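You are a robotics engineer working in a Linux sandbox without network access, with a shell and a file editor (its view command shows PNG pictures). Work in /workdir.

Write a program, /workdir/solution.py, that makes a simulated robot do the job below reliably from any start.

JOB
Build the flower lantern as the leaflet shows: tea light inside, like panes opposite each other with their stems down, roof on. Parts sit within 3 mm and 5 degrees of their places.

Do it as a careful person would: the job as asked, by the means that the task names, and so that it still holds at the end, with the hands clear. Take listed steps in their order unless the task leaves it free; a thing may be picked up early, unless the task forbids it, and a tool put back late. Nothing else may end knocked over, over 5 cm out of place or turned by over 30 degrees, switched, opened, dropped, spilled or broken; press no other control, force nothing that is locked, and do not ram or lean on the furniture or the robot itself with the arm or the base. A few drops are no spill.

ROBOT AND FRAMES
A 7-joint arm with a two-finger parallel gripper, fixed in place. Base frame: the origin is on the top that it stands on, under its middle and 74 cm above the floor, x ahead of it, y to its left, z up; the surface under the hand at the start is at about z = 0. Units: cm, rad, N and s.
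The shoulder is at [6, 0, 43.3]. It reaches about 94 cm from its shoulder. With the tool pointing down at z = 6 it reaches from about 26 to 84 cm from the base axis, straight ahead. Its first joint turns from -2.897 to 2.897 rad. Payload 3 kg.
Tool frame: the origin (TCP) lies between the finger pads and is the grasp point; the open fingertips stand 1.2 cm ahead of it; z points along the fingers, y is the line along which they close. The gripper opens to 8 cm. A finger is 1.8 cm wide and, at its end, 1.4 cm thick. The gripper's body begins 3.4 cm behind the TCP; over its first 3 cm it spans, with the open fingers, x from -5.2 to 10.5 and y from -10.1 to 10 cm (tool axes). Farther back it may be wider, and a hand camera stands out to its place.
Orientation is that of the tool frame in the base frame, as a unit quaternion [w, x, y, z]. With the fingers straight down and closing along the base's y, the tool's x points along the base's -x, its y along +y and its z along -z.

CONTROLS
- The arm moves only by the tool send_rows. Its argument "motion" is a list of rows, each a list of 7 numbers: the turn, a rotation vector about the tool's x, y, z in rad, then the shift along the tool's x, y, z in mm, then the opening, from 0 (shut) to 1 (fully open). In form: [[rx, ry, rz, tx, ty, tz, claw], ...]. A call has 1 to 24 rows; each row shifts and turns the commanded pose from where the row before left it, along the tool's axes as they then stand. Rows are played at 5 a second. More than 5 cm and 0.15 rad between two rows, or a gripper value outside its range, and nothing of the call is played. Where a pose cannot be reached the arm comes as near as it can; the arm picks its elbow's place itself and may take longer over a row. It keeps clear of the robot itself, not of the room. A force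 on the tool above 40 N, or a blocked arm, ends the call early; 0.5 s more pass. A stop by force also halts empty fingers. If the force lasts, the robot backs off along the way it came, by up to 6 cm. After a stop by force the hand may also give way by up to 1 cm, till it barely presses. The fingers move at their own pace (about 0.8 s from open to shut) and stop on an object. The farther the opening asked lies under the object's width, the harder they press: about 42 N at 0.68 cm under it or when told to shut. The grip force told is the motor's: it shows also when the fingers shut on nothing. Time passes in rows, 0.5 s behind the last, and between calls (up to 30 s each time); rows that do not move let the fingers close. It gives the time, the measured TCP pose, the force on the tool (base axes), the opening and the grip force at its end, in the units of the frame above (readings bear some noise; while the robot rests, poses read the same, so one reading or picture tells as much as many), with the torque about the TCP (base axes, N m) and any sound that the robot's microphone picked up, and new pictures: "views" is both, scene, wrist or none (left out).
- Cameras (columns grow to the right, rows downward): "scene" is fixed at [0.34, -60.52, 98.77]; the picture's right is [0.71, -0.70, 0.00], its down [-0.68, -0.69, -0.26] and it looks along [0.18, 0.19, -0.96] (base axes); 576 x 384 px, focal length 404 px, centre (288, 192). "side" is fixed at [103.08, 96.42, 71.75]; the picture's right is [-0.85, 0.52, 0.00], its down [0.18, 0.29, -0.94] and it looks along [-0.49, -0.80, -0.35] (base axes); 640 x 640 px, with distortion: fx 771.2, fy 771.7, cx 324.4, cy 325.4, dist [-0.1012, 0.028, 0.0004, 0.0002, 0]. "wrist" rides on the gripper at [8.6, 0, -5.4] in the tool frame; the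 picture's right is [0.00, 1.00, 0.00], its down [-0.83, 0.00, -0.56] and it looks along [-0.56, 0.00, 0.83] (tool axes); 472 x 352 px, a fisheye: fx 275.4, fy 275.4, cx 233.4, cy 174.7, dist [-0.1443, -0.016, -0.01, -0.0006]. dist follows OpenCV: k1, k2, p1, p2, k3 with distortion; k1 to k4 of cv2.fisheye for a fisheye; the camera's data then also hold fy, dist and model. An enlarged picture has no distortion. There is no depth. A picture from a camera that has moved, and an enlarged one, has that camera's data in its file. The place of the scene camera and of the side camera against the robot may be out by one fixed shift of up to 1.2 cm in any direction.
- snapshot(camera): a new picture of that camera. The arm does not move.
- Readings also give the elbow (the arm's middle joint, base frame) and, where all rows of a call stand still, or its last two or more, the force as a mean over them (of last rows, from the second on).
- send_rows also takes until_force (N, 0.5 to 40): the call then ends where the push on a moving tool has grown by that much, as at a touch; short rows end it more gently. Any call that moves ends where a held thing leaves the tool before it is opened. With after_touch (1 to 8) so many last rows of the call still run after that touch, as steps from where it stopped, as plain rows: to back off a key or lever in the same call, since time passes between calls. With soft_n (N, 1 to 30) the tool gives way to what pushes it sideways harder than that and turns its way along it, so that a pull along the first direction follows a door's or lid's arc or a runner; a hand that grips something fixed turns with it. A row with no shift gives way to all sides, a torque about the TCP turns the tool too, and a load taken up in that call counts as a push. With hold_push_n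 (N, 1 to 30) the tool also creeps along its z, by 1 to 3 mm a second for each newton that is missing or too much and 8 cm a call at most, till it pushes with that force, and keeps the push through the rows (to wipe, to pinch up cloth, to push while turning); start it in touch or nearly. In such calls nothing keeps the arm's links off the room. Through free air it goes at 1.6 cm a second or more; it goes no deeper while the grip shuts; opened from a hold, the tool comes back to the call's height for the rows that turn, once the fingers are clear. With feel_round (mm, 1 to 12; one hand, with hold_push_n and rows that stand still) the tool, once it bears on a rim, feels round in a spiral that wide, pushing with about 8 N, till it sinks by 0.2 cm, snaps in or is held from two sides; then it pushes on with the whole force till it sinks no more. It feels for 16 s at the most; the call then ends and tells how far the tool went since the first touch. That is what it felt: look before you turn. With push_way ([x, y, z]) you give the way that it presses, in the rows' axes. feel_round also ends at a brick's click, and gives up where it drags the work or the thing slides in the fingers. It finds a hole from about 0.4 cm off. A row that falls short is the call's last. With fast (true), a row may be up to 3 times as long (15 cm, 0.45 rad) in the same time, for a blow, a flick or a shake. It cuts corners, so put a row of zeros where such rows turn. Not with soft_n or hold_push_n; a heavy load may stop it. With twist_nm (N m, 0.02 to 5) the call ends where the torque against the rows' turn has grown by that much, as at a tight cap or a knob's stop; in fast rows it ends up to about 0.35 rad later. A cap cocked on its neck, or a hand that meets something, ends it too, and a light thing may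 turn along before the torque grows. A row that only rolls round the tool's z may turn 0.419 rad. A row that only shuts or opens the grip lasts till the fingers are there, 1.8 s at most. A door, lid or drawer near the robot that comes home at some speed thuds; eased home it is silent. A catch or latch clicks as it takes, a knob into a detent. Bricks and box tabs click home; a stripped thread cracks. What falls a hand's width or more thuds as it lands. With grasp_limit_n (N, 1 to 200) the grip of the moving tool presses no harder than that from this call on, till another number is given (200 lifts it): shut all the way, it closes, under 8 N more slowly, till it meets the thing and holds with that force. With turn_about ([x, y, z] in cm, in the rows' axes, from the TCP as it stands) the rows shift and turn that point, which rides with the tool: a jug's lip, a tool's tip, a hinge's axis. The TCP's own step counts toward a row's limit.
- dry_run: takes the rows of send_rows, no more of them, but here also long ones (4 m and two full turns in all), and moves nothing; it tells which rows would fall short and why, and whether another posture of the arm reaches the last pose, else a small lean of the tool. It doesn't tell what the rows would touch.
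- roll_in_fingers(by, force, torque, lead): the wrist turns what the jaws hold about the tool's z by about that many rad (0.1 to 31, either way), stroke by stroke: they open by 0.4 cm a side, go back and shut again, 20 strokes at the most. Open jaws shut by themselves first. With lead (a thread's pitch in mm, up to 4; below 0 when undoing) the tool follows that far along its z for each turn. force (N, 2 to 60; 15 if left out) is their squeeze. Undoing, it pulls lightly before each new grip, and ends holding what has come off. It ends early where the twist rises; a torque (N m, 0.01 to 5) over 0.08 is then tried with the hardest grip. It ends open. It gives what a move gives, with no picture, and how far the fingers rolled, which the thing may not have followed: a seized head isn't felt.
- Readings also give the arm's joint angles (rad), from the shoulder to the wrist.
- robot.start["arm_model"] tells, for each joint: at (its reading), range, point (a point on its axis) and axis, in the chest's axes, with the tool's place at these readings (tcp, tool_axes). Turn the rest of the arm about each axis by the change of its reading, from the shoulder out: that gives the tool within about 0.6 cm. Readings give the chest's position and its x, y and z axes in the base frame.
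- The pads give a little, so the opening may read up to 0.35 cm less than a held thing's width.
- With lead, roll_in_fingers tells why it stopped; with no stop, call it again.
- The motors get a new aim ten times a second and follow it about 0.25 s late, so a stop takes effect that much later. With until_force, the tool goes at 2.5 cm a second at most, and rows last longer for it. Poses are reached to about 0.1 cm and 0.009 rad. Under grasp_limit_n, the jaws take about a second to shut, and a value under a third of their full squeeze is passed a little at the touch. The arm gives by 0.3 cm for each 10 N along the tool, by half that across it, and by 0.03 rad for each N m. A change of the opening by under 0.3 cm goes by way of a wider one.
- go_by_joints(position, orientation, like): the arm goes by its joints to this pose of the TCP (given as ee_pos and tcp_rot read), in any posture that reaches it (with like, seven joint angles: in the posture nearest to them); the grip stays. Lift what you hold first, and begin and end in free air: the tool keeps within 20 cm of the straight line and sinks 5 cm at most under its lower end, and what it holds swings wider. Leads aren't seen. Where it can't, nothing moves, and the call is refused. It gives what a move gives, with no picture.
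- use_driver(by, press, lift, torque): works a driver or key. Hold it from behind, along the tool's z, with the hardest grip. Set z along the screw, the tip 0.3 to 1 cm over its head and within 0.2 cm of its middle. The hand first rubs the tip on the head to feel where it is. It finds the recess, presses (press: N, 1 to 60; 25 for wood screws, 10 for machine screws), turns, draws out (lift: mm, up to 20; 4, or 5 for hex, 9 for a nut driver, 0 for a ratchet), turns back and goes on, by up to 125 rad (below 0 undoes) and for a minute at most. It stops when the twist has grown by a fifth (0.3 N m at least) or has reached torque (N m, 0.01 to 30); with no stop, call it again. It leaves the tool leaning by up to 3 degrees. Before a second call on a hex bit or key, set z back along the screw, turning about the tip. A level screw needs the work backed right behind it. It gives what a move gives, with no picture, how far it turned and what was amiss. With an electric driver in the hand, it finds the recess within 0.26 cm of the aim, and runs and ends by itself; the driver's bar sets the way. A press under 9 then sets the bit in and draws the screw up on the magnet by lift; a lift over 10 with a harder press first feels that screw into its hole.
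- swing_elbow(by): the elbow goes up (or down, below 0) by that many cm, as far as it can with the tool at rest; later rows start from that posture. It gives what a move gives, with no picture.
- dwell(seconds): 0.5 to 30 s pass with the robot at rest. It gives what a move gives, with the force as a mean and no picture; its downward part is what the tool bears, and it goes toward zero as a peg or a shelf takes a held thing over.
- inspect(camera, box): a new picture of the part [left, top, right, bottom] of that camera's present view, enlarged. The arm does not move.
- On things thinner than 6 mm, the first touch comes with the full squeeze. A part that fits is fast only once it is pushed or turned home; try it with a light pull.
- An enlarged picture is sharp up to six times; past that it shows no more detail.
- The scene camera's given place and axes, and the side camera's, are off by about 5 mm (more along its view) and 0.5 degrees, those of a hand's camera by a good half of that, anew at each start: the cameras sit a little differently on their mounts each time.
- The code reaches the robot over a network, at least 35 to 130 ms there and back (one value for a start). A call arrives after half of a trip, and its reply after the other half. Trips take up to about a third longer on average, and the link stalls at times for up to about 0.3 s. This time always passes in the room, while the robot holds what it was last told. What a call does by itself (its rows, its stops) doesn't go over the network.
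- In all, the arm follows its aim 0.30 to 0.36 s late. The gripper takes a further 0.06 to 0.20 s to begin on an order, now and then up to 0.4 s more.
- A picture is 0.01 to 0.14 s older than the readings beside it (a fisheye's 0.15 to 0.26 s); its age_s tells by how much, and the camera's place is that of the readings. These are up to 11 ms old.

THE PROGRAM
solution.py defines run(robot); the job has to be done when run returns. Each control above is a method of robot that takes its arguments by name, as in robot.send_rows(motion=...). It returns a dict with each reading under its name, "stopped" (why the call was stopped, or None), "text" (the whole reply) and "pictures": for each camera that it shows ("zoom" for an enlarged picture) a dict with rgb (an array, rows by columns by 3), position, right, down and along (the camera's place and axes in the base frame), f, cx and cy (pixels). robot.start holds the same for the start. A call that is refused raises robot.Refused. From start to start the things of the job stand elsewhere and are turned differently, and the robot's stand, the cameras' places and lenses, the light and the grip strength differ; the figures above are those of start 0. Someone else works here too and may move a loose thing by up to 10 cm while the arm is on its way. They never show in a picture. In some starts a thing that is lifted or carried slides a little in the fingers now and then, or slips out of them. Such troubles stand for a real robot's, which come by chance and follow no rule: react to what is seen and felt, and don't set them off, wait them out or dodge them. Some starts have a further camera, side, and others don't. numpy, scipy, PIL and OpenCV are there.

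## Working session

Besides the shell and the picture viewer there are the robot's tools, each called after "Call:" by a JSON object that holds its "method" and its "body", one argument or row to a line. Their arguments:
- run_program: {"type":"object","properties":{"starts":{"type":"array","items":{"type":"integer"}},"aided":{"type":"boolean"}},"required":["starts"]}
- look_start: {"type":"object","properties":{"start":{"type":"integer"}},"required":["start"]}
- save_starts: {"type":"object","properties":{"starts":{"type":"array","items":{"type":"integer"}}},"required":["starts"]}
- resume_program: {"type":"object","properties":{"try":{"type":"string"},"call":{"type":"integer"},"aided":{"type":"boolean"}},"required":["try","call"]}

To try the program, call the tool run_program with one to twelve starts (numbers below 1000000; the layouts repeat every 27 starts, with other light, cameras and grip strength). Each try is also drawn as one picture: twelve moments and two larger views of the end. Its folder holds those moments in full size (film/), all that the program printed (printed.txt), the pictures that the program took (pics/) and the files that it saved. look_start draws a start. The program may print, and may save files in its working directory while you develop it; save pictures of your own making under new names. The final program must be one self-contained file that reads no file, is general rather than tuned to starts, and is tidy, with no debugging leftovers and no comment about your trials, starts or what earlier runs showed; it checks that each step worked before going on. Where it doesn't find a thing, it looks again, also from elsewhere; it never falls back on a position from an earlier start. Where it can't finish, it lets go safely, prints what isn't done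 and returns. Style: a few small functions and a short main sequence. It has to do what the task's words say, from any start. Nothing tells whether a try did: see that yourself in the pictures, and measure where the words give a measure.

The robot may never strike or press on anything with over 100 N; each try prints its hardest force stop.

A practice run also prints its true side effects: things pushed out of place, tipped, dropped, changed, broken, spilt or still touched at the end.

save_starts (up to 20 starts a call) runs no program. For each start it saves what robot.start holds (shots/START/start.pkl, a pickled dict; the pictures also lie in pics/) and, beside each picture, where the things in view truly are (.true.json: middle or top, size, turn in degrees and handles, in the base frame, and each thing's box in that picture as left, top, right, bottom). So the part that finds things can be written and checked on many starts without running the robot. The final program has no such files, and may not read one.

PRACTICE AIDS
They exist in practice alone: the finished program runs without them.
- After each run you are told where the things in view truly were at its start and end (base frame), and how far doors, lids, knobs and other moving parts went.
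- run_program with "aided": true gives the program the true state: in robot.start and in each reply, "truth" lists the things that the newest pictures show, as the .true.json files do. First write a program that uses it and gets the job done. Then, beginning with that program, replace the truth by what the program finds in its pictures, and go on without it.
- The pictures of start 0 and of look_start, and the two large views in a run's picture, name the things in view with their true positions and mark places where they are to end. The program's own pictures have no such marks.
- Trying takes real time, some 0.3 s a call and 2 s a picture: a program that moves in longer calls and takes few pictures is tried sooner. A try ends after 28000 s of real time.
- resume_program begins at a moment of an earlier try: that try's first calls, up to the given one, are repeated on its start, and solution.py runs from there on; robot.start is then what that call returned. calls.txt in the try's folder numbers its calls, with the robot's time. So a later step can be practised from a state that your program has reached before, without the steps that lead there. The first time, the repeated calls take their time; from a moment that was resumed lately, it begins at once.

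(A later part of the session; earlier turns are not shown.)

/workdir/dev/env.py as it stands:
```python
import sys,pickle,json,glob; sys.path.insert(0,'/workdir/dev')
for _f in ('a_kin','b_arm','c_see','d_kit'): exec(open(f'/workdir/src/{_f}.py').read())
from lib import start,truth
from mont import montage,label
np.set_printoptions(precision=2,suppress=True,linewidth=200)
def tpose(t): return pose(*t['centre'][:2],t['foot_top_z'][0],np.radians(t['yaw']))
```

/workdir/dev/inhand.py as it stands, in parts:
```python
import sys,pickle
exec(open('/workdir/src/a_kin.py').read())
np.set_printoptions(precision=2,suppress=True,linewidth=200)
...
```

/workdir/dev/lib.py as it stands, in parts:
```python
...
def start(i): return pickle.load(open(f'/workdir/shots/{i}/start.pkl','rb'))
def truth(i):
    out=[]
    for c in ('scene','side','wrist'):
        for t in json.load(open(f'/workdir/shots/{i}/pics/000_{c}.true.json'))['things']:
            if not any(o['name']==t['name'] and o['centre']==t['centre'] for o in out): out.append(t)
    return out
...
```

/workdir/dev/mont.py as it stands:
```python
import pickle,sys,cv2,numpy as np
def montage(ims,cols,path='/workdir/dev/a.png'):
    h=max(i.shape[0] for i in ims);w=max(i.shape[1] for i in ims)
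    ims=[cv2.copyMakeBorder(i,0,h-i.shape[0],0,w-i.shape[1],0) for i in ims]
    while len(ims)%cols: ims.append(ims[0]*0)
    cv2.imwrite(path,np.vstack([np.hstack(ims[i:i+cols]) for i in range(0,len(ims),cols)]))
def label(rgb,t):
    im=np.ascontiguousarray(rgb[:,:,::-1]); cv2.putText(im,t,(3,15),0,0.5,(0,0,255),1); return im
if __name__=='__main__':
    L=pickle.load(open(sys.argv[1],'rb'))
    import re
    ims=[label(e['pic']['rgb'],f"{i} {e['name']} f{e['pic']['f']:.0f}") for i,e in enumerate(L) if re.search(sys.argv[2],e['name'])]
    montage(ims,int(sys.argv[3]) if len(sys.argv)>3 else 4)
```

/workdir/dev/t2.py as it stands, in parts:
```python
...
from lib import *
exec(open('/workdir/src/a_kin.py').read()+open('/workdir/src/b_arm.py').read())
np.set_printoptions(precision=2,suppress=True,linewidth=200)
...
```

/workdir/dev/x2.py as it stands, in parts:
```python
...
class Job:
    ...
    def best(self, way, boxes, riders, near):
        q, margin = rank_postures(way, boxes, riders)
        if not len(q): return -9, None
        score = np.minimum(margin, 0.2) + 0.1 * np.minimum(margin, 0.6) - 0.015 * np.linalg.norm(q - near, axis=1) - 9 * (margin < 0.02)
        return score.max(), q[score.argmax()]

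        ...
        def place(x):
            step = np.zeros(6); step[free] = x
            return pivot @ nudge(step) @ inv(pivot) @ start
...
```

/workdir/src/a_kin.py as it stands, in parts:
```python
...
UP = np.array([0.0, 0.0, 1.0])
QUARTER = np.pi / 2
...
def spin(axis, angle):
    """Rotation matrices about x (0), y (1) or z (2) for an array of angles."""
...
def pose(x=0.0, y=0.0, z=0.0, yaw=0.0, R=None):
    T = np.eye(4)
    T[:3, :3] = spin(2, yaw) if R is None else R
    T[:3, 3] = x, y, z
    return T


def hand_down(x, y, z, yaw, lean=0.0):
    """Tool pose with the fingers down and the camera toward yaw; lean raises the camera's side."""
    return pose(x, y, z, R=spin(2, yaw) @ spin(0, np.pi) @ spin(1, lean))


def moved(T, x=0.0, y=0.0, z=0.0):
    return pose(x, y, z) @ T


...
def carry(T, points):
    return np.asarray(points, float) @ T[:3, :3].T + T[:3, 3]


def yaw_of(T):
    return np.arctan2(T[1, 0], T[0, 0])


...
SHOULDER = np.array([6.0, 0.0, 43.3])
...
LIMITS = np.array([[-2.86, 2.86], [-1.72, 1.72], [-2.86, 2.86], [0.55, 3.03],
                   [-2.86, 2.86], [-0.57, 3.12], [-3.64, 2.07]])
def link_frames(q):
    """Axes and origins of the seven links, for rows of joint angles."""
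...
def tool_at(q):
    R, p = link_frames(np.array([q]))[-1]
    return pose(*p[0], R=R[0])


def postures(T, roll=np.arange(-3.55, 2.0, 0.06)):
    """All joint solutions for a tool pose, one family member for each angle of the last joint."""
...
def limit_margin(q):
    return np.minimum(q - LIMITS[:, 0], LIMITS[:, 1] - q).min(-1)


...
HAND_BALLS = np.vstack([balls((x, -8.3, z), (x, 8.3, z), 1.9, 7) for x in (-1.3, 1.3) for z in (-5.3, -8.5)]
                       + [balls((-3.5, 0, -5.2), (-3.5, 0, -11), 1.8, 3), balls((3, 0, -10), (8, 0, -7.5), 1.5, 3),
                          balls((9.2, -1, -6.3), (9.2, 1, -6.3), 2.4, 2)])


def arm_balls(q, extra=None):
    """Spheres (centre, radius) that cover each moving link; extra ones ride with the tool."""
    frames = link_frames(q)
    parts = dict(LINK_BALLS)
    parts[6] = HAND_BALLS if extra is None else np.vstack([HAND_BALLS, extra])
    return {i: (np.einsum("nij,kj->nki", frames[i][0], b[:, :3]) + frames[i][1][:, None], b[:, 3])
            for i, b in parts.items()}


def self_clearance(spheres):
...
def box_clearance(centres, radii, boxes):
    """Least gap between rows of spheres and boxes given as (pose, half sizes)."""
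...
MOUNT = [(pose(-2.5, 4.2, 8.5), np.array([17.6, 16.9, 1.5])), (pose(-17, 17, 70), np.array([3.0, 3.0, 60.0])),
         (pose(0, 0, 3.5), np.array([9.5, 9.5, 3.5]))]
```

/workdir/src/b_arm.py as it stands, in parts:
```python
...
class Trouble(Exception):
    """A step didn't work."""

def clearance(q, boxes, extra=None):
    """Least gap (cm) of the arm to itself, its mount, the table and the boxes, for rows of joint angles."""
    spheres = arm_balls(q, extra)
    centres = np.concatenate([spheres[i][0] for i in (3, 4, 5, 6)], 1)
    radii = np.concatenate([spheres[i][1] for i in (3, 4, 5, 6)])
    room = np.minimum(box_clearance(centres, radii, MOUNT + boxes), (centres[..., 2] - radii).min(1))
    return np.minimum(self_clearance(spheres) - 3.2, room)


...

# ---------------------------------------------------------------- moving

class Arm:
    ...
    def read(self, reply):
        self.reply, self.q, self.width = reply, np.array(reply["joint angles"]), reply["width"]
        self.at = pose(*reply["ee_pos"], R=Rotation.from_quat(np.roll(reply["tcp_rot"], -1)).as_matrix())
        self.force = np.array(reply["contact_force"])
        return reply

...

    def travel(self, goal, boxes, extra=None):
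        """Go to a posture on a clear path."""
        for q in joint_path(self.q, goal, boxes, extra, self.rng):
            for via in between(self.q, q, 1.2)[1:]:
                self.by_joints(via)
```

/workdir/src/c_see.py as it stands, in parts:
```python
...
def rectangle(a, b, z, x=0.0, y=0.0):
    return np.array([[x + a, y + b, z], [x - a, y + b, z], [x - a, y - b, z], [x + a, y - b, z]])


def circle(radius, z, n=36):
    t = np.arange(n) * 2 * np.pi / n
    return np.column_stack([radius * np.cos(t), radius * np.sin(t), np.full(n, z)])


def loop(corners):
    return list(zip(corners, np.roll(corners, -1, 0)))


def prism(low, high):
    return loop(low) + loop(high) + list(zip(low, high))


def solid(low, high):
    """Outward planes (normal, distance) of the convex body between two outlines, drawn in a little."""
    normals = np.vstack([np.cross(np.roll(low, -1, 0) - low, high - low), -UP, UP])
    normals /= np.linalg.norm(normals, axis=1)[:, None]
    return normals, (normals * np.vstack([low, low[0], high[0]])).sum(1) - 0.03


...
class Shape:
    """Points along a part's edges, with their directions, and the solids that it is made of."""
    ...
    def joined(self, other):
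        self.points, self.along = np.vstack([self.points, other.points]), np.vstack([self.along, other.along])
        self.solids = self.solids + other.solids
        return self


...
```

```bash
cd /workdir && cp -r src src_old && python3 - <<'EOF'
s=open('src/b_arm.py').read()
a=s.index("def clearance(q"); b=s.index("# ---------------------------------------------------------------- moving")
s=s[:a]+'''def clearance(q, boxes, riders=None, links=(3, 4, 5, 6)):
    """Least gap (cm) of the arm to itself, its mount, the table and the boxes, for rows of joint angles."""
    spheres = arm_balls(q, riders)
    centres = np.concatenate([spheres[i][0] for i in links], 1)
    radii = np.concatenate([spheres[i][1] for i in links])
    room = np.minimum(box_clearance(centres, radii, MOUNT + boxes), (centres[..., 2] - radii).min(1))
    return np.minimum(self_clearance(spheres) - SELF_GAP, room)


def hand_gap(T, boxes, riders):
    """Least gap (cm) of the hand to the table, and of the hand and what rides with it to the boxes."""
    spheres = np.vstack([HAND_BALLS, riders])
    centres = carry(T, spheres[:, :3])
    table = (centres[:, 2] - spheres[:, 3])[:len(HAND_BALLS)].min()
    return min(box_clearance(centres[None], spheres[:, 3], MOUNT + boxes)[0], table)


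def best_posture(way, boxes, riders, near):
    """The posture for the first pose of a short way that leaves most room along it, with a score (-inf: none)."""
    gap = min(hand_gap(T, boxes, riders) for T in way)
    if gap < 0.4:
        return -np.inf, None
    first = q = postures(way[0])
    margin = np.full(len(q), np.inf)
    for T in way:
        options = postures(T)
        if not len(options) or not len(q):
            return -np.inf, None
        jumps = np.linalg.norm(q[:, None] - options, axis=-1)
        q = options[jumps.argmin(1)]
        free = np.minimum(limit_margin(options), clearance(options, boxes, links=(3, 4, 5)) / 12)[jumps.argmin(1)]
        margin = np.minimum(margin, np.where(jumps.min(1) < 0.7, free, -1))
    score = np.minimum(margin, 0.2) + 0.1 * np.minimum(margin, 0.6) + 0.04 * min(gap, 2.5)
    score -= 0.015 * np.linalg.norm(first - near, axis=1) + 0.02 * np.abs(first[:, 2])
    score[margin < 0.02] = -np.inf
    return score.max(), first[score.argmax()]


def between(a, b, step=0.04):
    return np.linspace(a, b, int(np.abs(b - a).max() / step) + 2)


def raised(q, height):
    options = np.vstack([postures(moved(tool_at(q), z=height)), q + 9])
    return options[np.linalg.norm(options - q, axis=1).argmin()]


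def path_length(path):
    q = np.vstack([between(a, b, 0.2) for a, b in zip(path, path[1:])])
    tips = link_frames(q)[-1][1]
    return np.linalg.norm(np.diff(tips, axis=0), axis=1).sum() + 5 * np.linalg.norm(np.diff(q, axis=0), axis=1).sum()


def joint_path(start, goal, boxes, riders, rng, gap=3.5):
    """Postures that lead to the goal along clear straight lines in joint space: over the top, else by RRT-connect."""
    ends = np.array([start, goal])
    end_gaps = np.minimum(clearance(ends, boxes, riders) - 0.4, gap)

    def clear(a, b):
        q = between(a, b)
        need = np.minimum((end_gaps + 3 * np.linalg.norm(q[:, None] - ends, axis=-1)).min(1), gap)
        return limit_margin(b) > -0.02 and all((clearance(q[k::3], boxes, riders) >= need[k::3]).all()
                                               for k in (1, 0, 2) if len(q) > k)

    def shorten(path):
        reach = next(j for j in range(len(path) - 1, 0, -1) if j == 1 or clear(path[0], path[j]))
        return path[:1] + (shorten(path[reach:]) if reach < len(path) - 1 else path[-1:])

    def grow(tree, target, stride):
        chain = min(tree, key=lambda c: np.linalg.norm(c[-1] - target))
        q = chain[-1] + (target - chain[-1]) * min(1, stride / (np.linalg.norm(target - chain[-1]) + 1e-9))
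        if clear(chain[-1], q):
            tree.append(chain + [q])
            return tree[-1]

    if clear(start, goal):
        return [goal]
    trees = [[[q]] + [[q, up] for up in (raised(q, h) for h in (4, 8, 13, 20)) if clear(q, up)] for q in ends]
    found = [a + b[::-1] for a in trees[0] for b in trees[1] if clear(a[-1], b[-1])]
    for n in range(0 if found else 2000):
        target = start + (goal - start) * rng.random() + rng.normal(0, 0.25 + n / 1500, 7)
        ours = grow(trees[n % 2], np.clip(target, LIMITS[:, 0] + 0.05, LIMITS[:, 1] - 0.05), rng.uniform(0.2, 1.5))
        theirs = ours and grow(trees[1 - n % 2], ours[-1], np.inf)
        if theirs:
            path = ours + theirs[-2::-1]
            found.append(shorten(path[::-1] if n % 2 else path))
        if len(found) >= 8 or found and n > 200:
            break
    if not found:
        raise Trouble("there is no clear path")
    return min(found, key=path_length)[1:]


'''+s[b:]
s=s.replace("def travel(self, goal, boxes, extra=None):","def travel(self, goal, boxes, riders):").replace("joint_path(self.q, goal, boxes, extra, self.rng)","joint_path(self.q, goal, boxes, riders, self.rng)")
open('src/b_arm.py','w').write(s)
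s=open('src/a_kin.py').read()
s=s.replace("def arm_balls(q, extra=None):","SELF_GAP = 3.2  # the robot keeps this far from itself, as these spheres measure it\n\n\ndef arm_balls(q, riders=None):").replace("each moving link; extra ones ride with the tool","each moving link; the riders go with the tool").replace("HAND_BALLS if extra is None else np.vstack([HAND_BALLS, extra])","HAND_BALLS if riders is None else np.vstack([HAND_BALLS, riders])").replace("2.4, 2)])\n\n\nSELF_GAP","2.4, 2)])\nSELF_GAP")
open('src/a_kin.py','w').write(s)
EOF
cat > src/d_kit.py <<'EOF'


# ---------------------------------------------------------------- the kit (cm; each frame is under its part's middle)

DECK, PITCH, SOCKET_FLOOR, POST_LENGTH, PANE_HEIGHT = 2.6, 4.2, 0.95, 12.3, 10.5
EAVES = SOCKET_FLOOR + POST_LENGTH
BOARD = pose(0, -9.65, 0, R=spin(0, np.pi / 3))  # the leaflet's face


def block(a, b, top, bottom=0.0):
    return rectangle(a, b, bottom), rectangle(a, b, top)


def block_shape(a, b, top):
    return Shape(prism(*block(a, b, top)), [solid(*block(a, b, top))])


def base_shape():
    edges = prism(*block(6.8, 6.8, DECK)) + loop(circle(2.28, 3.1)) + loop(circle(1.96, 3.1))
    for x, y, _ in rectangle(PITCH, PITCH, 0):
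        edges += loop(rectangle(0.925, 0.925, DECK - 0.1, x, y))
    return Shape(edges, [solid(*block(6.8, 6.8, DECK - 0.1))])


def light_shape():
    low, high = circle(1.89, 0, 60), circle(1.88, 1.81, 60)
    return Shape(loop(low) + loop(high), [solid(low[::3], high[::3]), solid(circle(0.4, 1.8, 8), circle(0.3, 3.8, 8))])


def post_shape():
    """A square post with a groove in its +x face and one in its +y face."""
    h, g, d = 0.89, 0.25, 0.48
    outline = [(h, h), (g, h), (g, d), (-g, d), (-g, h), (-h, h), (-h, -h), (h, -h), (h, -g), (d, -g), (d, g), (h, g)]
    low, high = (np.column_stack([outline, np.full(12, z)]) for z in (0.0, POST_LENGTH))
    ribs = Shape([(a, b) for a, b in zip(low, high) if np.abs(a).max() == h], [], 0.4)
    return Shape(loop(low) + loop(high), [solid(*block(h, h, POST_LENGTH))], 0.08).joined(ribs)


def pane_shape():
    """The short edges at a pane's corners count much: seen edge-on, they alone tell how it has slid."""
    low, high = block(3.65, 0.2, PANE_HEIGHT)
    rims = loop(low) + loop(high)
    seams = loop(rectangle(3.25, 0.2, PANE_HEIGHT))[1::2]
    return Shape(rims[::2] + list(zip(low, high)), [solid(low, high)]).joined(Shape(rims[1::2] + seams, [], 0.025))


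def roof_shape():
    frame, hood = block(5.87, 5.87, 1.58), (rectangle(4.68, 4.68, 1.58), rectangle(1.29, 1.29, 3.07))
    knob = circle(1.25, 3.1, 12), circle(1.25, 5.6, 12)
    return Shape(prism(*frame) + prism(*hood), [solid(*frame), solid(*hood), solid(*knob)])


def leaflet_shape():
    edges = loop(rectangle(21, 15, 0, 0, 15)) + loop(rectangle(4.5, 4.5, 0, 15.1, 6.4))
    edges += [((u, 0.7, 0), (u, 27, 0)) for u in (-10.05, 0, 10.05)] + [((-20, v, 0), (20, v, 0)) for v in (13.9, 27)]
    return Shape([carry(BOARD, edge) for edge in edges], [], 0.6)


def hand_shape(width):
    fingers = [solid(rectangle(1.0, 1.6, -3.4, 0, s * (width / 2 + 1.6)), rectangle(1.0, 0.8, 1.3, 0, s * (width / 2 + 0.75)))
               for s in (1, -1)]
    return Shape([(np.zeros(3), UP)], fingers + [solid(*block(2.0, 10, -3.9, -12))])


def fringe(a, b, z, n=3):
    return np.vstack([np.linspace(p, q, n, endpoint=False) for p, q in loop(rectangle(a, b, z))])


def printed(*places):
    return carry(BOARD, [(u, v, 0) for u, v in places])


def top_grips(yaws, *styles):
    """Grips from above for each (height, lean), with their costs: a deep and upright grip is the best."""
    lowest = min(height for height, _ in styles)
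    return [(hand_down(0, 0, height, k * 2 * np.pi / yaws, lean), 0.25 * abs(lean) + 0.1 * (height - lowest))
            for k in range(yaws) for height, lean in styles]


@dataclass(eq=False)
class Kind:
    """A sort of thing: its edges, the box round it, how often it repeats in a turn, its colours, its grips."""
    name: str
    shape: Shape
    half: tuple
    turns: int
    spots: dict = None
    width: float = 0.0
    grips: list = None
    plain: float = 0.5  # the share of its edges that a picture must show

    def spheres(self):
        """Spheres that cover it, in its own frame."""
        grid = [np.linspace(-h, h, int(h / 0.7) + 1) for h in np.maximum(np.array(self.half) - 0.6, 0)]
        centres = np.stack(np.meshgrid(*grid), -1).reshape(-1, 3) + self.half[2] * UP
        return np.column_stack([centres, np.full(len(centres), 1.0)])


BASE = Kind("base", base_shape(), (6.8, 6.8, 1.55), 4,
            {"slate": np.vstack([fringe(6, 6, DECK), circle(3.1, DECK, 4)]), "pale": fringe(8.2, 8.2, 1.3, 4)})
HOLDER = Kind("post holder", block_shape(5.6, 5.6, 3.0), (5.6, 5.6, 1.5), 4,
              {"wood": np.vstack([fringe(4.8, 4.8, 3), circle(1.5, 3, 4)]), "pale": fringe(7.2, 7.2, 1.5, 4)})
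RACK = Kind("pane rack", block_shape(5.0, 8.5, 3.0), (5.0, 8.5, 1.5), 2,
            {"wood": fringe(4.4, 7.8, 3, 5), "pale": fringe(6.6, 10.1, 1.5, 4)})
LEAFLET = Kind("leaflet", leaflet_shape(), (21, 9.65, 13.25), 1, {
    "copper": printed((-5, 9), (3.7, 9), (6.5, 9), (13, 4), (17.2, 4), (13, 9), (17.2, 9)),
    "ink": printed((-17.5, 19), (-15, 19), (-12.5, 19), (10.9, 4), (19.3, 4), (10.9, 9), (19.3, 9)),
    "pale": printed(*[(u, v) for u in (-9.3, -0.7) for v in (4, 9)], *[(u, 15) for u in (-19, -11, -1, 1, 11, 19)])})
LIGHT = Kind("tea light", light_shape(), (1.9, 1.9, 1.9), 12,
             {"flame": np.array([2.4 * UP]), "rim": circle(1.9, 1.2, 12), "bare": circle(3.8, 0.5, 12)},
             3.75, top_grips(12, (1.85, 0), *[(1.9 + 0.35 * a, s * a) for a in (0.25, 0.5, 0.75) for s in (1, -1)]), 0.35)
POST = Kind("post", post_shape(), (0.9, 0.9, POST_LENGTH / 2), 1, None, 1.8,
            top_grips(4, *[(POST_LENGTH - depth, lean) for depth in (2.1, 1.2) for lean in (0, -0.17, 0.17, -0.33, 0.33)]))
FERN, DAISY = (Kind(name, pane_shape(), (3.65, 0.2, PANE_HEIGHT / 2), 2, None, 0.4,
                    top_grips(2, (PANE_HEIGHT - 2, 0), *[(PANE_HEIGHT - 1.1, lean) for lean in (0, -0.2, 0.2)]))
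               for name in ("fern pane", "daisy pane"))
ROOF = Kind("roof", roof_shape(), (5.9, 5.9, 2.8), 4,
            {"copper": np.vstack([circle(3, 2, 8), rectangle(3.9, 3.9, 2)]), "wood": fringe(5.3, 5.3, 1.6),
             "pale": fringe(7.2, 7.2, 1, 4)}, 2.5, top_grips(12, (4.55, 0), *[(4.7, s * a) for a in (0.2, 0.4) for s in (1, -1)]))

HOLES = [pose(x, y, 1.0) for x, y, _ in rectangle(3, 3, 0)]
SLOTS = [pose(0, y, 0.8) for y in (-6.6, -2.2, 2.2, 6.6)]


@dataclass(eq=False)
class Thing:
    kind: Kind
    place: np.ndarray

    def boxes(self):
        if self.kind is LEAFLET:
            return [(self.place @ BOARD @ pose(0, 15.2, -1.5), (21.5, 15.7, 2.0)), (self.place @ pose(0, 4, 9), (21, 5.7, 9))]
        if self.kind is ROOF:
            return [(self.place @ pose(z=1.1), (5.9, 5.9, 1.1)), (self.place @ pose(z=2.8), (1.5, 1.5, 2.8))]
        return [(self.place @ pose(z=self.kind.half[2]), self.kind.half)]

    def middle(self):
        return carry(self.place, self.kind.half[2] * UP)

    def outline(self):
        return carry(self.place, self.kind.shape.points)
EOF
sed -i '1i from dataclasses import dataclass\n' src/a_kin.py
cat > dev/t12.py <<'EOF'
exec(open('/workdir/dev/env.py').read())
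import time
N={'base':BASE,'light':LIGHT,'grooved':POST,'fern':FERN,'daisy':DAISY,'roof':ROOF,'leaflet':LEAFLET,'post holder':HOLDER,'pane holder':RACK}
def fingers(o): return np.array([[0, s * (o/2 + dy), z, r] for s in (1, -1) for dy, z, r in ((0.7, 0.4, 0.9), (1.2, -2.0, 1.2))])
RISE=4.4
for i in map(int,sys.argv[1:]):
    th=[Thing(next(k for n,k in N.items() if n in t['name']),tpose(t)) for t in truth(i)]
    B=th[0].place; q0=np.array(start(i)['joint angles']); out=[]; t0=time.time()
    socks=[B@pose(yaw=k*QUARTER)@pose(-PITCH,-PITCH,SOCKET_FLOOR) for k in range(4)]
    get=lambda k:sorted([t for t in th if t.kind is k],key=lambda t:-np.linalg.norm(t.place[:2,3]-SHOULDER[:2]))
    jobs=[(get(LIGHT)[0],[B@pose(z=DECK,yaw=k*np.pi/6) for k in range(12)],.5)]+[(p,socks,1.65) for p in get(POST)]
    jobs+=[(p,[B@pose(yaw=k*QUARTER)@pose(0,-PITCH,DECK,f) for f in (0,np.pi)],10.65) for p,k in zip(get(FERN)+get(DAISY),(0,2,1,3))]+[(get(ROOF)[0],[B@pose(z=EAVES-.95,yaw=k*QUARTER) for k in range(4)],.95)]
    for p,seats,entry in jobs:
        boxes=[b for t in th if t is not p for b in t.boxes()]
        picks=[]
        for g,c in p.kind.grips:
            T=p.place@g; s,q=best_posture([moved(T,z=RISE),T],boxes,fingers(p.kind.width+1.6),q0)
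            if q is not None and s>-9: picks.append((s-c,g,q))
        plans=[]
        for s,g,q in sorted(picks,key=lambda p:-p[0])[:6]:
            for k,seat in enumerate(seats):
                T=seat@g; s2,q2=best_posture([moved(T,z=entry+3.5),moved(T,z=entry/2),T],boxes,np.zeros((0,4)),q)
                if s2>-9: plans.append((s+s2,s,g,q,k,q2))
        if not plans: out.append(f'{p.kind.name[:3]} NONE({len(picks)})'); continue
        tot,s,g,q,k,q0=max(plans,key=lambda p:p[0]); p.place=seats[k]
        if p.kind is POST: socks.pop(k)
        out.append(f'{p.kind.name[:1]} {s:.2f}/{tot-s:.2f} h{g[2,3]:.1f} l{np.arcsin(g[2,0]):.1f}')
    print(i,'%.0fs'%(time.time()-t0),' | '.join(out),flush=True)
EOF
(OMP_NUM_THREADS=1 python3 dev/t12.py 0 1 3 4 6 8 9 10 > /tmp/p1.txt &  OMP_NUM_THREADS=1 python3 dev/t12.py 12 13 14 15 16 20 21 26 > /tmp/p2.txt; wait); cat /tmp/p1.txt /tmp/p2.txt
```

```text
0 11s t 0.33/0.34 h1.9 l0.0 | p 0.23/0.34 h10.2 l0.0 | p 0.24/0.31 h10.2 l0.2 | p 0.23/0.33 h10.2 l0.3 | p 0.28/0.24 h10.2 l0.0 | f 0.27/0.26 h8.5 l0.0 | f 0.27/0.26 h8.5 l0.0 | d 0.30/0.27 h8.5 l0.0 | d 0.33/0.25 h8.5 l0.0 | r 0.28/0.30 h4.5 l0.0
1 10s t 0.33/0.35 h1.9 l0.0 | p 0.22/0.31 h10.2 l0.0 | p 0.25/0.31 h10.2 l0.0 | p 0.13/0.26 h10.2 l0.0 | p 0.23/0.24 h10.2 l-0.2 | f 0.27/0.27 h8.5 l0.0 | f 0.27/0.29 h8.5 l0.0 | d 0.30/0.25 h8.5 l0.0 | d 0.33/0.28 h8.5 l0.0 | r 0.30/0.32 h4.5 l0.0
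3 9s t 0.31/0.32 h1.9 l0.0 | p 0.23/0.30 h10.2 l0.0 | p 0.25/0.29 h10.2 l0.0 | p 0.12/0.27 h10.2 l0.0 | p 0.22/0.22 h10.2 l-0.2 | f 0.24/0.26 h8.5 l0.0 | f 0.27/0.26 h8.5 l0.0 | d 0.30/0.28 h8.5 l0.0 | d 0.34/0.26 h8.5 l0.0 | r 0.33/0.32 h4.5 l0.0
4 8s tea NONE(0) | p 0.20/0.31 h10.2 l0.0 | p 0.27/0.30 h10.2 l0.0 | p 0.27/0.27 h10.2 l0.0 | p 0.28/0.25 h10.2 l0.0 | f 0.27/0.28 h8.5 l0.0 | f 0.27/0.28 h8.5 l0.0 | d 0.30/0.28 h8.5 l0.0 | d 0.34/0.23 h8.5 l0.0 | r 0.29/0.31 h4.5 l0.0
6 8s t 0.32/0.34 h1.9 l0.0 | p 0.22/0.31 h10.2 l0.0 | p 0.25/0.30 h10.2 l0.0 | p 0.21/0.26 h10.2 l0.2 | p 0.22/0.23 h10.2 l-0.2 | f 0.26/0.29 h8.5 l0.0 | f 0.27/0.27 h8.5 l0.0 | d 0.30/0.28 h8.5 l0.0 | d 0.34/0.26 h8.5 l0.0 | r 0.29/0.31 h4.5 l0.0
8 10s t 0.34/0.34 h1.9 l0.0 | p 0.22/0.31 h10.2 l0.0 | p 0.27/0.28 h10.2 l0.0 | p 0.23/0.30 h10.2 l-0.2 | p 0.14/0.22 h10.2 l-0.2 | f 0.24/0.26 h8.5 l0.0 | f 0.27/0.23 h8.5 l0.0 | d 0.29/0.28 h8.5 l0.0 | d 0.33/0.25 h8.5 l0.0 | r 0.30/0.31 h4.5 l0.0
9 9s t 0.31/0.33 h1.9 l0.0 | p 0.22/0.31 h10.2 l0.0 | p 0.24/0.30 h10.2 l0.0 | p 0.25/0.29 h10.2 l0.0 | p 0.17/0.26 h10.2 l-0.2 | f 0.27/0.29 h8.5 l0.0 | f 0.28/0.29 h8.5 l0.0 | d 0.30/0.28 h8.5 l0.0 | d 0.33/0.29 h8.5 l0.0 | r 0.30/0.32 h4.5 l0.0
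10 13s t 0.32/0.33 h1.9 l0.0 | p 0.21/0.32 h10.2 l0.2 | p 0.26/0.28 h10.2 l0.0 | p 0.27/0.25 h10.2 l0.0 | p 0.18/0.25 h10.2 l0.2 | f 0.24/0.19 h8.5 l0.0 | fer NONE(8) | d 0.16/0.20 h9.4 l0.2 | d 0.25/0.07 h8.5 l0.0 | r 0.26/0.17 h4.5 l0.0
12 10s t 0.29/0.35 h1.9 l0.0 | p 0.20/0.32 h10.2 l-0.2 | p 0.21/0.34 h10.2 l0.3 | p 0.25/0.26 h10.2 l0.0 | p 0.27/0.24 h10.2 l0.0 | f 0.27/0.29 h8.5 l0.0 | f 0.28/0.28 h8.5 l0.0 | d 0.29/0.28 h8.5 l0.0 | d 0.34/0.26 h8.5 l0.0 | r 0.27/0.31 h4.5 l0.0
13 12s t 0.33/0.32 h1.9 l0.0 | p 0.25/0.29 h10.2 l0.0 | p 0.24/0.28 h10.2 l0.0 | p 0.18/0.27 h10.2 l0.2 | p 0.22/0.24 h10.2 l-0.2 | f 0.11/0.22 h9.4 l-0.2 | f 0.11/0.18 h9.4 l0.2 | d 0.15/0.06 h9.4 l-0.2 | d 0.31/0.20 h8.5 l0.0 | r 0.20/0.27 h4.7 l-0.2
14 10s t 0.06/0.33 h2.1 l0.5 | p 0.20/0.33 h10.2 l0.0 | p 0.24/0.31 h10.2 l0.0 | p 0.27/0.30 h10.2 l0.0 | p 0.28/0.24 h10.2 l0.0 | f 0.27/0.27 h8.5 l0.0 | f 0.27/0.26 h8.5 l0.0 | d 0.29/0.29 h8.5 l0.0 | d 0.34/0.27 h8.5 l0.0 | r 0.29/0.31 h4.5 l0.0
15 10s t 0.34/0.33 h1.9 l0.0 | p 0.22/0.30 h10.2 l0.0 | p 0.24/0.28 h10.2 l0.0 | p 0.26/0.28 h10.2 l0.0 | p 0.14/0.24 h10.2 l-0.2 | f 0.26/0.22 h8.5 l0.0 | f 0.26/0.26 h8.5 l0.0 | d 0.29/0.26 h8.5 l0.0 | d 0.34/0.26 h8.5 l0.0 | r 0.28/0.29 h4.5 l0.0
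16 10s t 0.22/0.31 h2.0 l-0.2 | p 0.19/0.32 h10.2 l0.0 | p 0.27/0.26 h10.2 l0.0 | p 0.27/0.24 h10.2 l0.0 | p 0.28/0.22 h10.2 l0.0 | f 0.25/0.26 h8.5 l0.0 | f 0.27/0.26 h8.5 l0.0 | d 0.30/0.27 h8.5 l0.0 | d 0.34/0.23 h8.5 l0.0 | r 0.26/0.29 h4.5 l0.0
20 10s t 0.21/0.29 h2.0 l-0.2 | p 0.22/0.33 h10.2 l0.0 | p 0.27/0.28 h10.2 l0.0 | p 0.27/0.26 h10.2 l0.0 | p 0.28/0.25 h10.2 l0.0 | f 0.26/0.26 h8.5 l0.0 | f 0.23/0.25 h8.5 l0.0 | d 0.28/0.25 h8.5 l0.0 | d 0.32/0.27 h8.5 l0.0 | r 0.29/0.30 h4.5 l0.0
21 9s t 0.30/0.33 h1.9 l0.0 | p 0.23/0.30 h10.2 l0.0 | p 0.21/0.29 h10.2 l-0.2 | p 0.22/0.25 h10.2 l-0.2 | p -0.03/0.23 h10.2 l-0.3 | f 0.25/0.27 h8.5 l0.0 | f 0.26/0.24 h8.5 l0.0 | d 0.29/0.26 h8.5 l0.0 | d 0.34/0.27 h8.5 l0.0 | r 0.30/0.30 h4.5 l0.0
26 9s t 0.33/0.35 h1.9 l0.0 | p 0.22/0.31 h10.2 l0.0 | p 0.25/0.31 h10.2 l0.0 | p 0.27/0.27 h10.2 l0.0 | p 0.23/0.25 h10.2 l-0.2 | f 0.27/0.29 h8.5 l0.0 | f 0.27/0.29 h8.5 l0.0 | d 0.30/0.28 h8.5 l0.0 | d 0.33/0.26 h8.5 l0.0 | r 0.24/0.32 h4.5 l0.0
```

```bash
cd /workdir && cat > dev/t13.py <<'EOF'
exec(open('/workdir/dev/env.py').read())
for i in (10,13):
  B=tpose(truth(i)[0]); print(i,B[:3,3],np.degrees(yaw_of(B)))
  for k in range(4):
    S=B@pose(yaw=k*QUARTER)@pose(0,-PITCH,DECK)
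    r=np.linalg.norm(S[:2,3]-SHOULDER[:2])
    if r>27.5: continue
    for yaw in (0,np.pi):
      for h,lean in ((8.5,0),(9.4,.2),(9.4,-.2),(9.6,.35),(9.6,-.35)):
        out=[]
        for z in (14.1,12.5,10.6,7,3.5,0):
            q=postures(moved(S@hand_down(0,0,h,yaw,lean),z=z))
            if not len(q): out.append('none'); continue
            m=np.minimum(limit_margin(q),clearance(q,[],links=(3,4,5))/12); tw=np.abs(q[:,4])>1.7
            out.append('%5.2f/%5.2f'%(m[~tw].max(initial=-1),m[tw].max(initial=-1)))
        print(' k',k,'r%.1f'%r,'yaw%.0f'%yaw,'%5.2f'%lean,*out)
EOF
python3 dev/t13.py
```

```text
10 [  9.8 -28.1   0. ] 4.0
 k 2 r24.2 yaw0  0.00 -1.00/ 0.03 -1.00/ 0.08 -1.00/ 0.14 -1.00/ 0.24  0.11/ 0.32  0.09/ 0.33
 k 2 r24.2 yaw0  0.20 none -1.00/ 0.02 -1.00/ 0.08 -1.00/ 0.18  0.02/ 0.28  0.18/ 0.36
 k 2 r24.2 yaw0 -0.20 -1.00/ 0.01 -1.00/ 0.05 -1.00/ 0.10 -1.00/ 0.21  0.02/ 0.32  0.11/ 0.34
 k 2 r24.2 yaw0  0.35 -0.40/-1.00 none -1.00/ 0.04  0.00/ 0.12  0.04/ 0.21  0.11/ 0.30
 k 2 r24.2 yaw0 -0.35 none -1.00/ 0.03 -1.00/ 0.08 -1.00/ 0.17  0.02/ 0.27  0.10/ 0.33
 k 2 r24.2 yaw3  0.00 -1.00/ 0.03 -1.00/ 0.08 -1.00/ 0.13 -1.00/ 0.24  0.14/ 0.33  0.08/ 0.33
 k 2 r24.2 yaw3  0.20 -1.00/ 0.01 -1.00/ 0.05 -1.00/ 0.11 -1.00/ 0.21  0.01/ 0.32  0.11/ 0.34
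 k 2 r24.2 yaw3 -0.20 none -1.00/ 0.03 -1.00/ 0.08 -1.00/ 0.18  0.01/ 0.28  0.18/ 0.36
 k 2 r24.2 yaw3  0.35 none -1.00/ 0.03 -1.00/ 0.08 -1.00/ 0.18  0.01/ 0.27  0.18/ 0.33
 k 2 r24.2 yaw3 -0.35 -0.42/-1.00 none -1.00/ 0.04 -1.00/ 0.13  0.03/ 0.21  0.10/ 0.30
13 [32.7 12.8  0. ] -176.0
 k 1 r25.8 yaw0  0.00 -1.00/ 0.02 -1.00/ 0.06 -1.00/ 0.12  0.00/ 0.22  0.08/ 0.33  0.15/ 0.39
 k 1 r25.8 yaw0  0.20 -0.01/-1.00 -0.04/-1.00 -0.15/ 0.01 -0.11/ 0.09  0.06/ 0.18  0.15/ 0.26
 k 1 r25.8 yaw0 -0.20 -1.00/ 0.06 -1.00/ 0.10 -1.00/ 0.16 -1.00/ 0.27  0.13/ 0.33  0.06/ 0.34
 k 1 r25.8 yaw0  0.35  0.08/-1.00  0.06/-1.00  0.05/-1.00  0.05/ 0.01  0.07/ 0.08  0.15/ 0.15
 k 1 r25.8 yaw0 -0.35 -1.00/ 0.08 -1.00/ 0.13 -1.00/ 0.18 -1.00/ 0.29  0.09/ 0.31  0.05/ 0.34
 k 1 r25.8 yaw3  0.00 -1.00/ 0.02 -1.00/ 0.07 -1.00/ 0.12  0.00/ 0.22  0.07/ 0.33  0.15/ 0.40
 k 1 r25.8 yaw3  0.20 -1.00/ 0.06 -1.00/ 0.10 -1.00/ 0.16 -1.00/ 0.27  0.12/ 0.32  0.07/ 0.35
 k 1 r25.8 yaw3 -0.20  0.00/-1.00 -0.07/-1.00 -0.09/ 0.01 -0.08/ 0.10  0.07/ 0.18  0.15/ 0.26
 k 1 r25.8 yaw3  0.35 -1.00/ 0.08 -1.00/ 0.13 -1.00/ 0.18 -1.00/ 0.29  0.09/ 0.31  0.05/ 0.34
 k 1 r25.8 yaw3 -0.35  0.07/-1.00  0.06/-1.00  0.05/-1.00  0.05/ 0.01  0.07/ 0.08  0.15/ 0.15
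```

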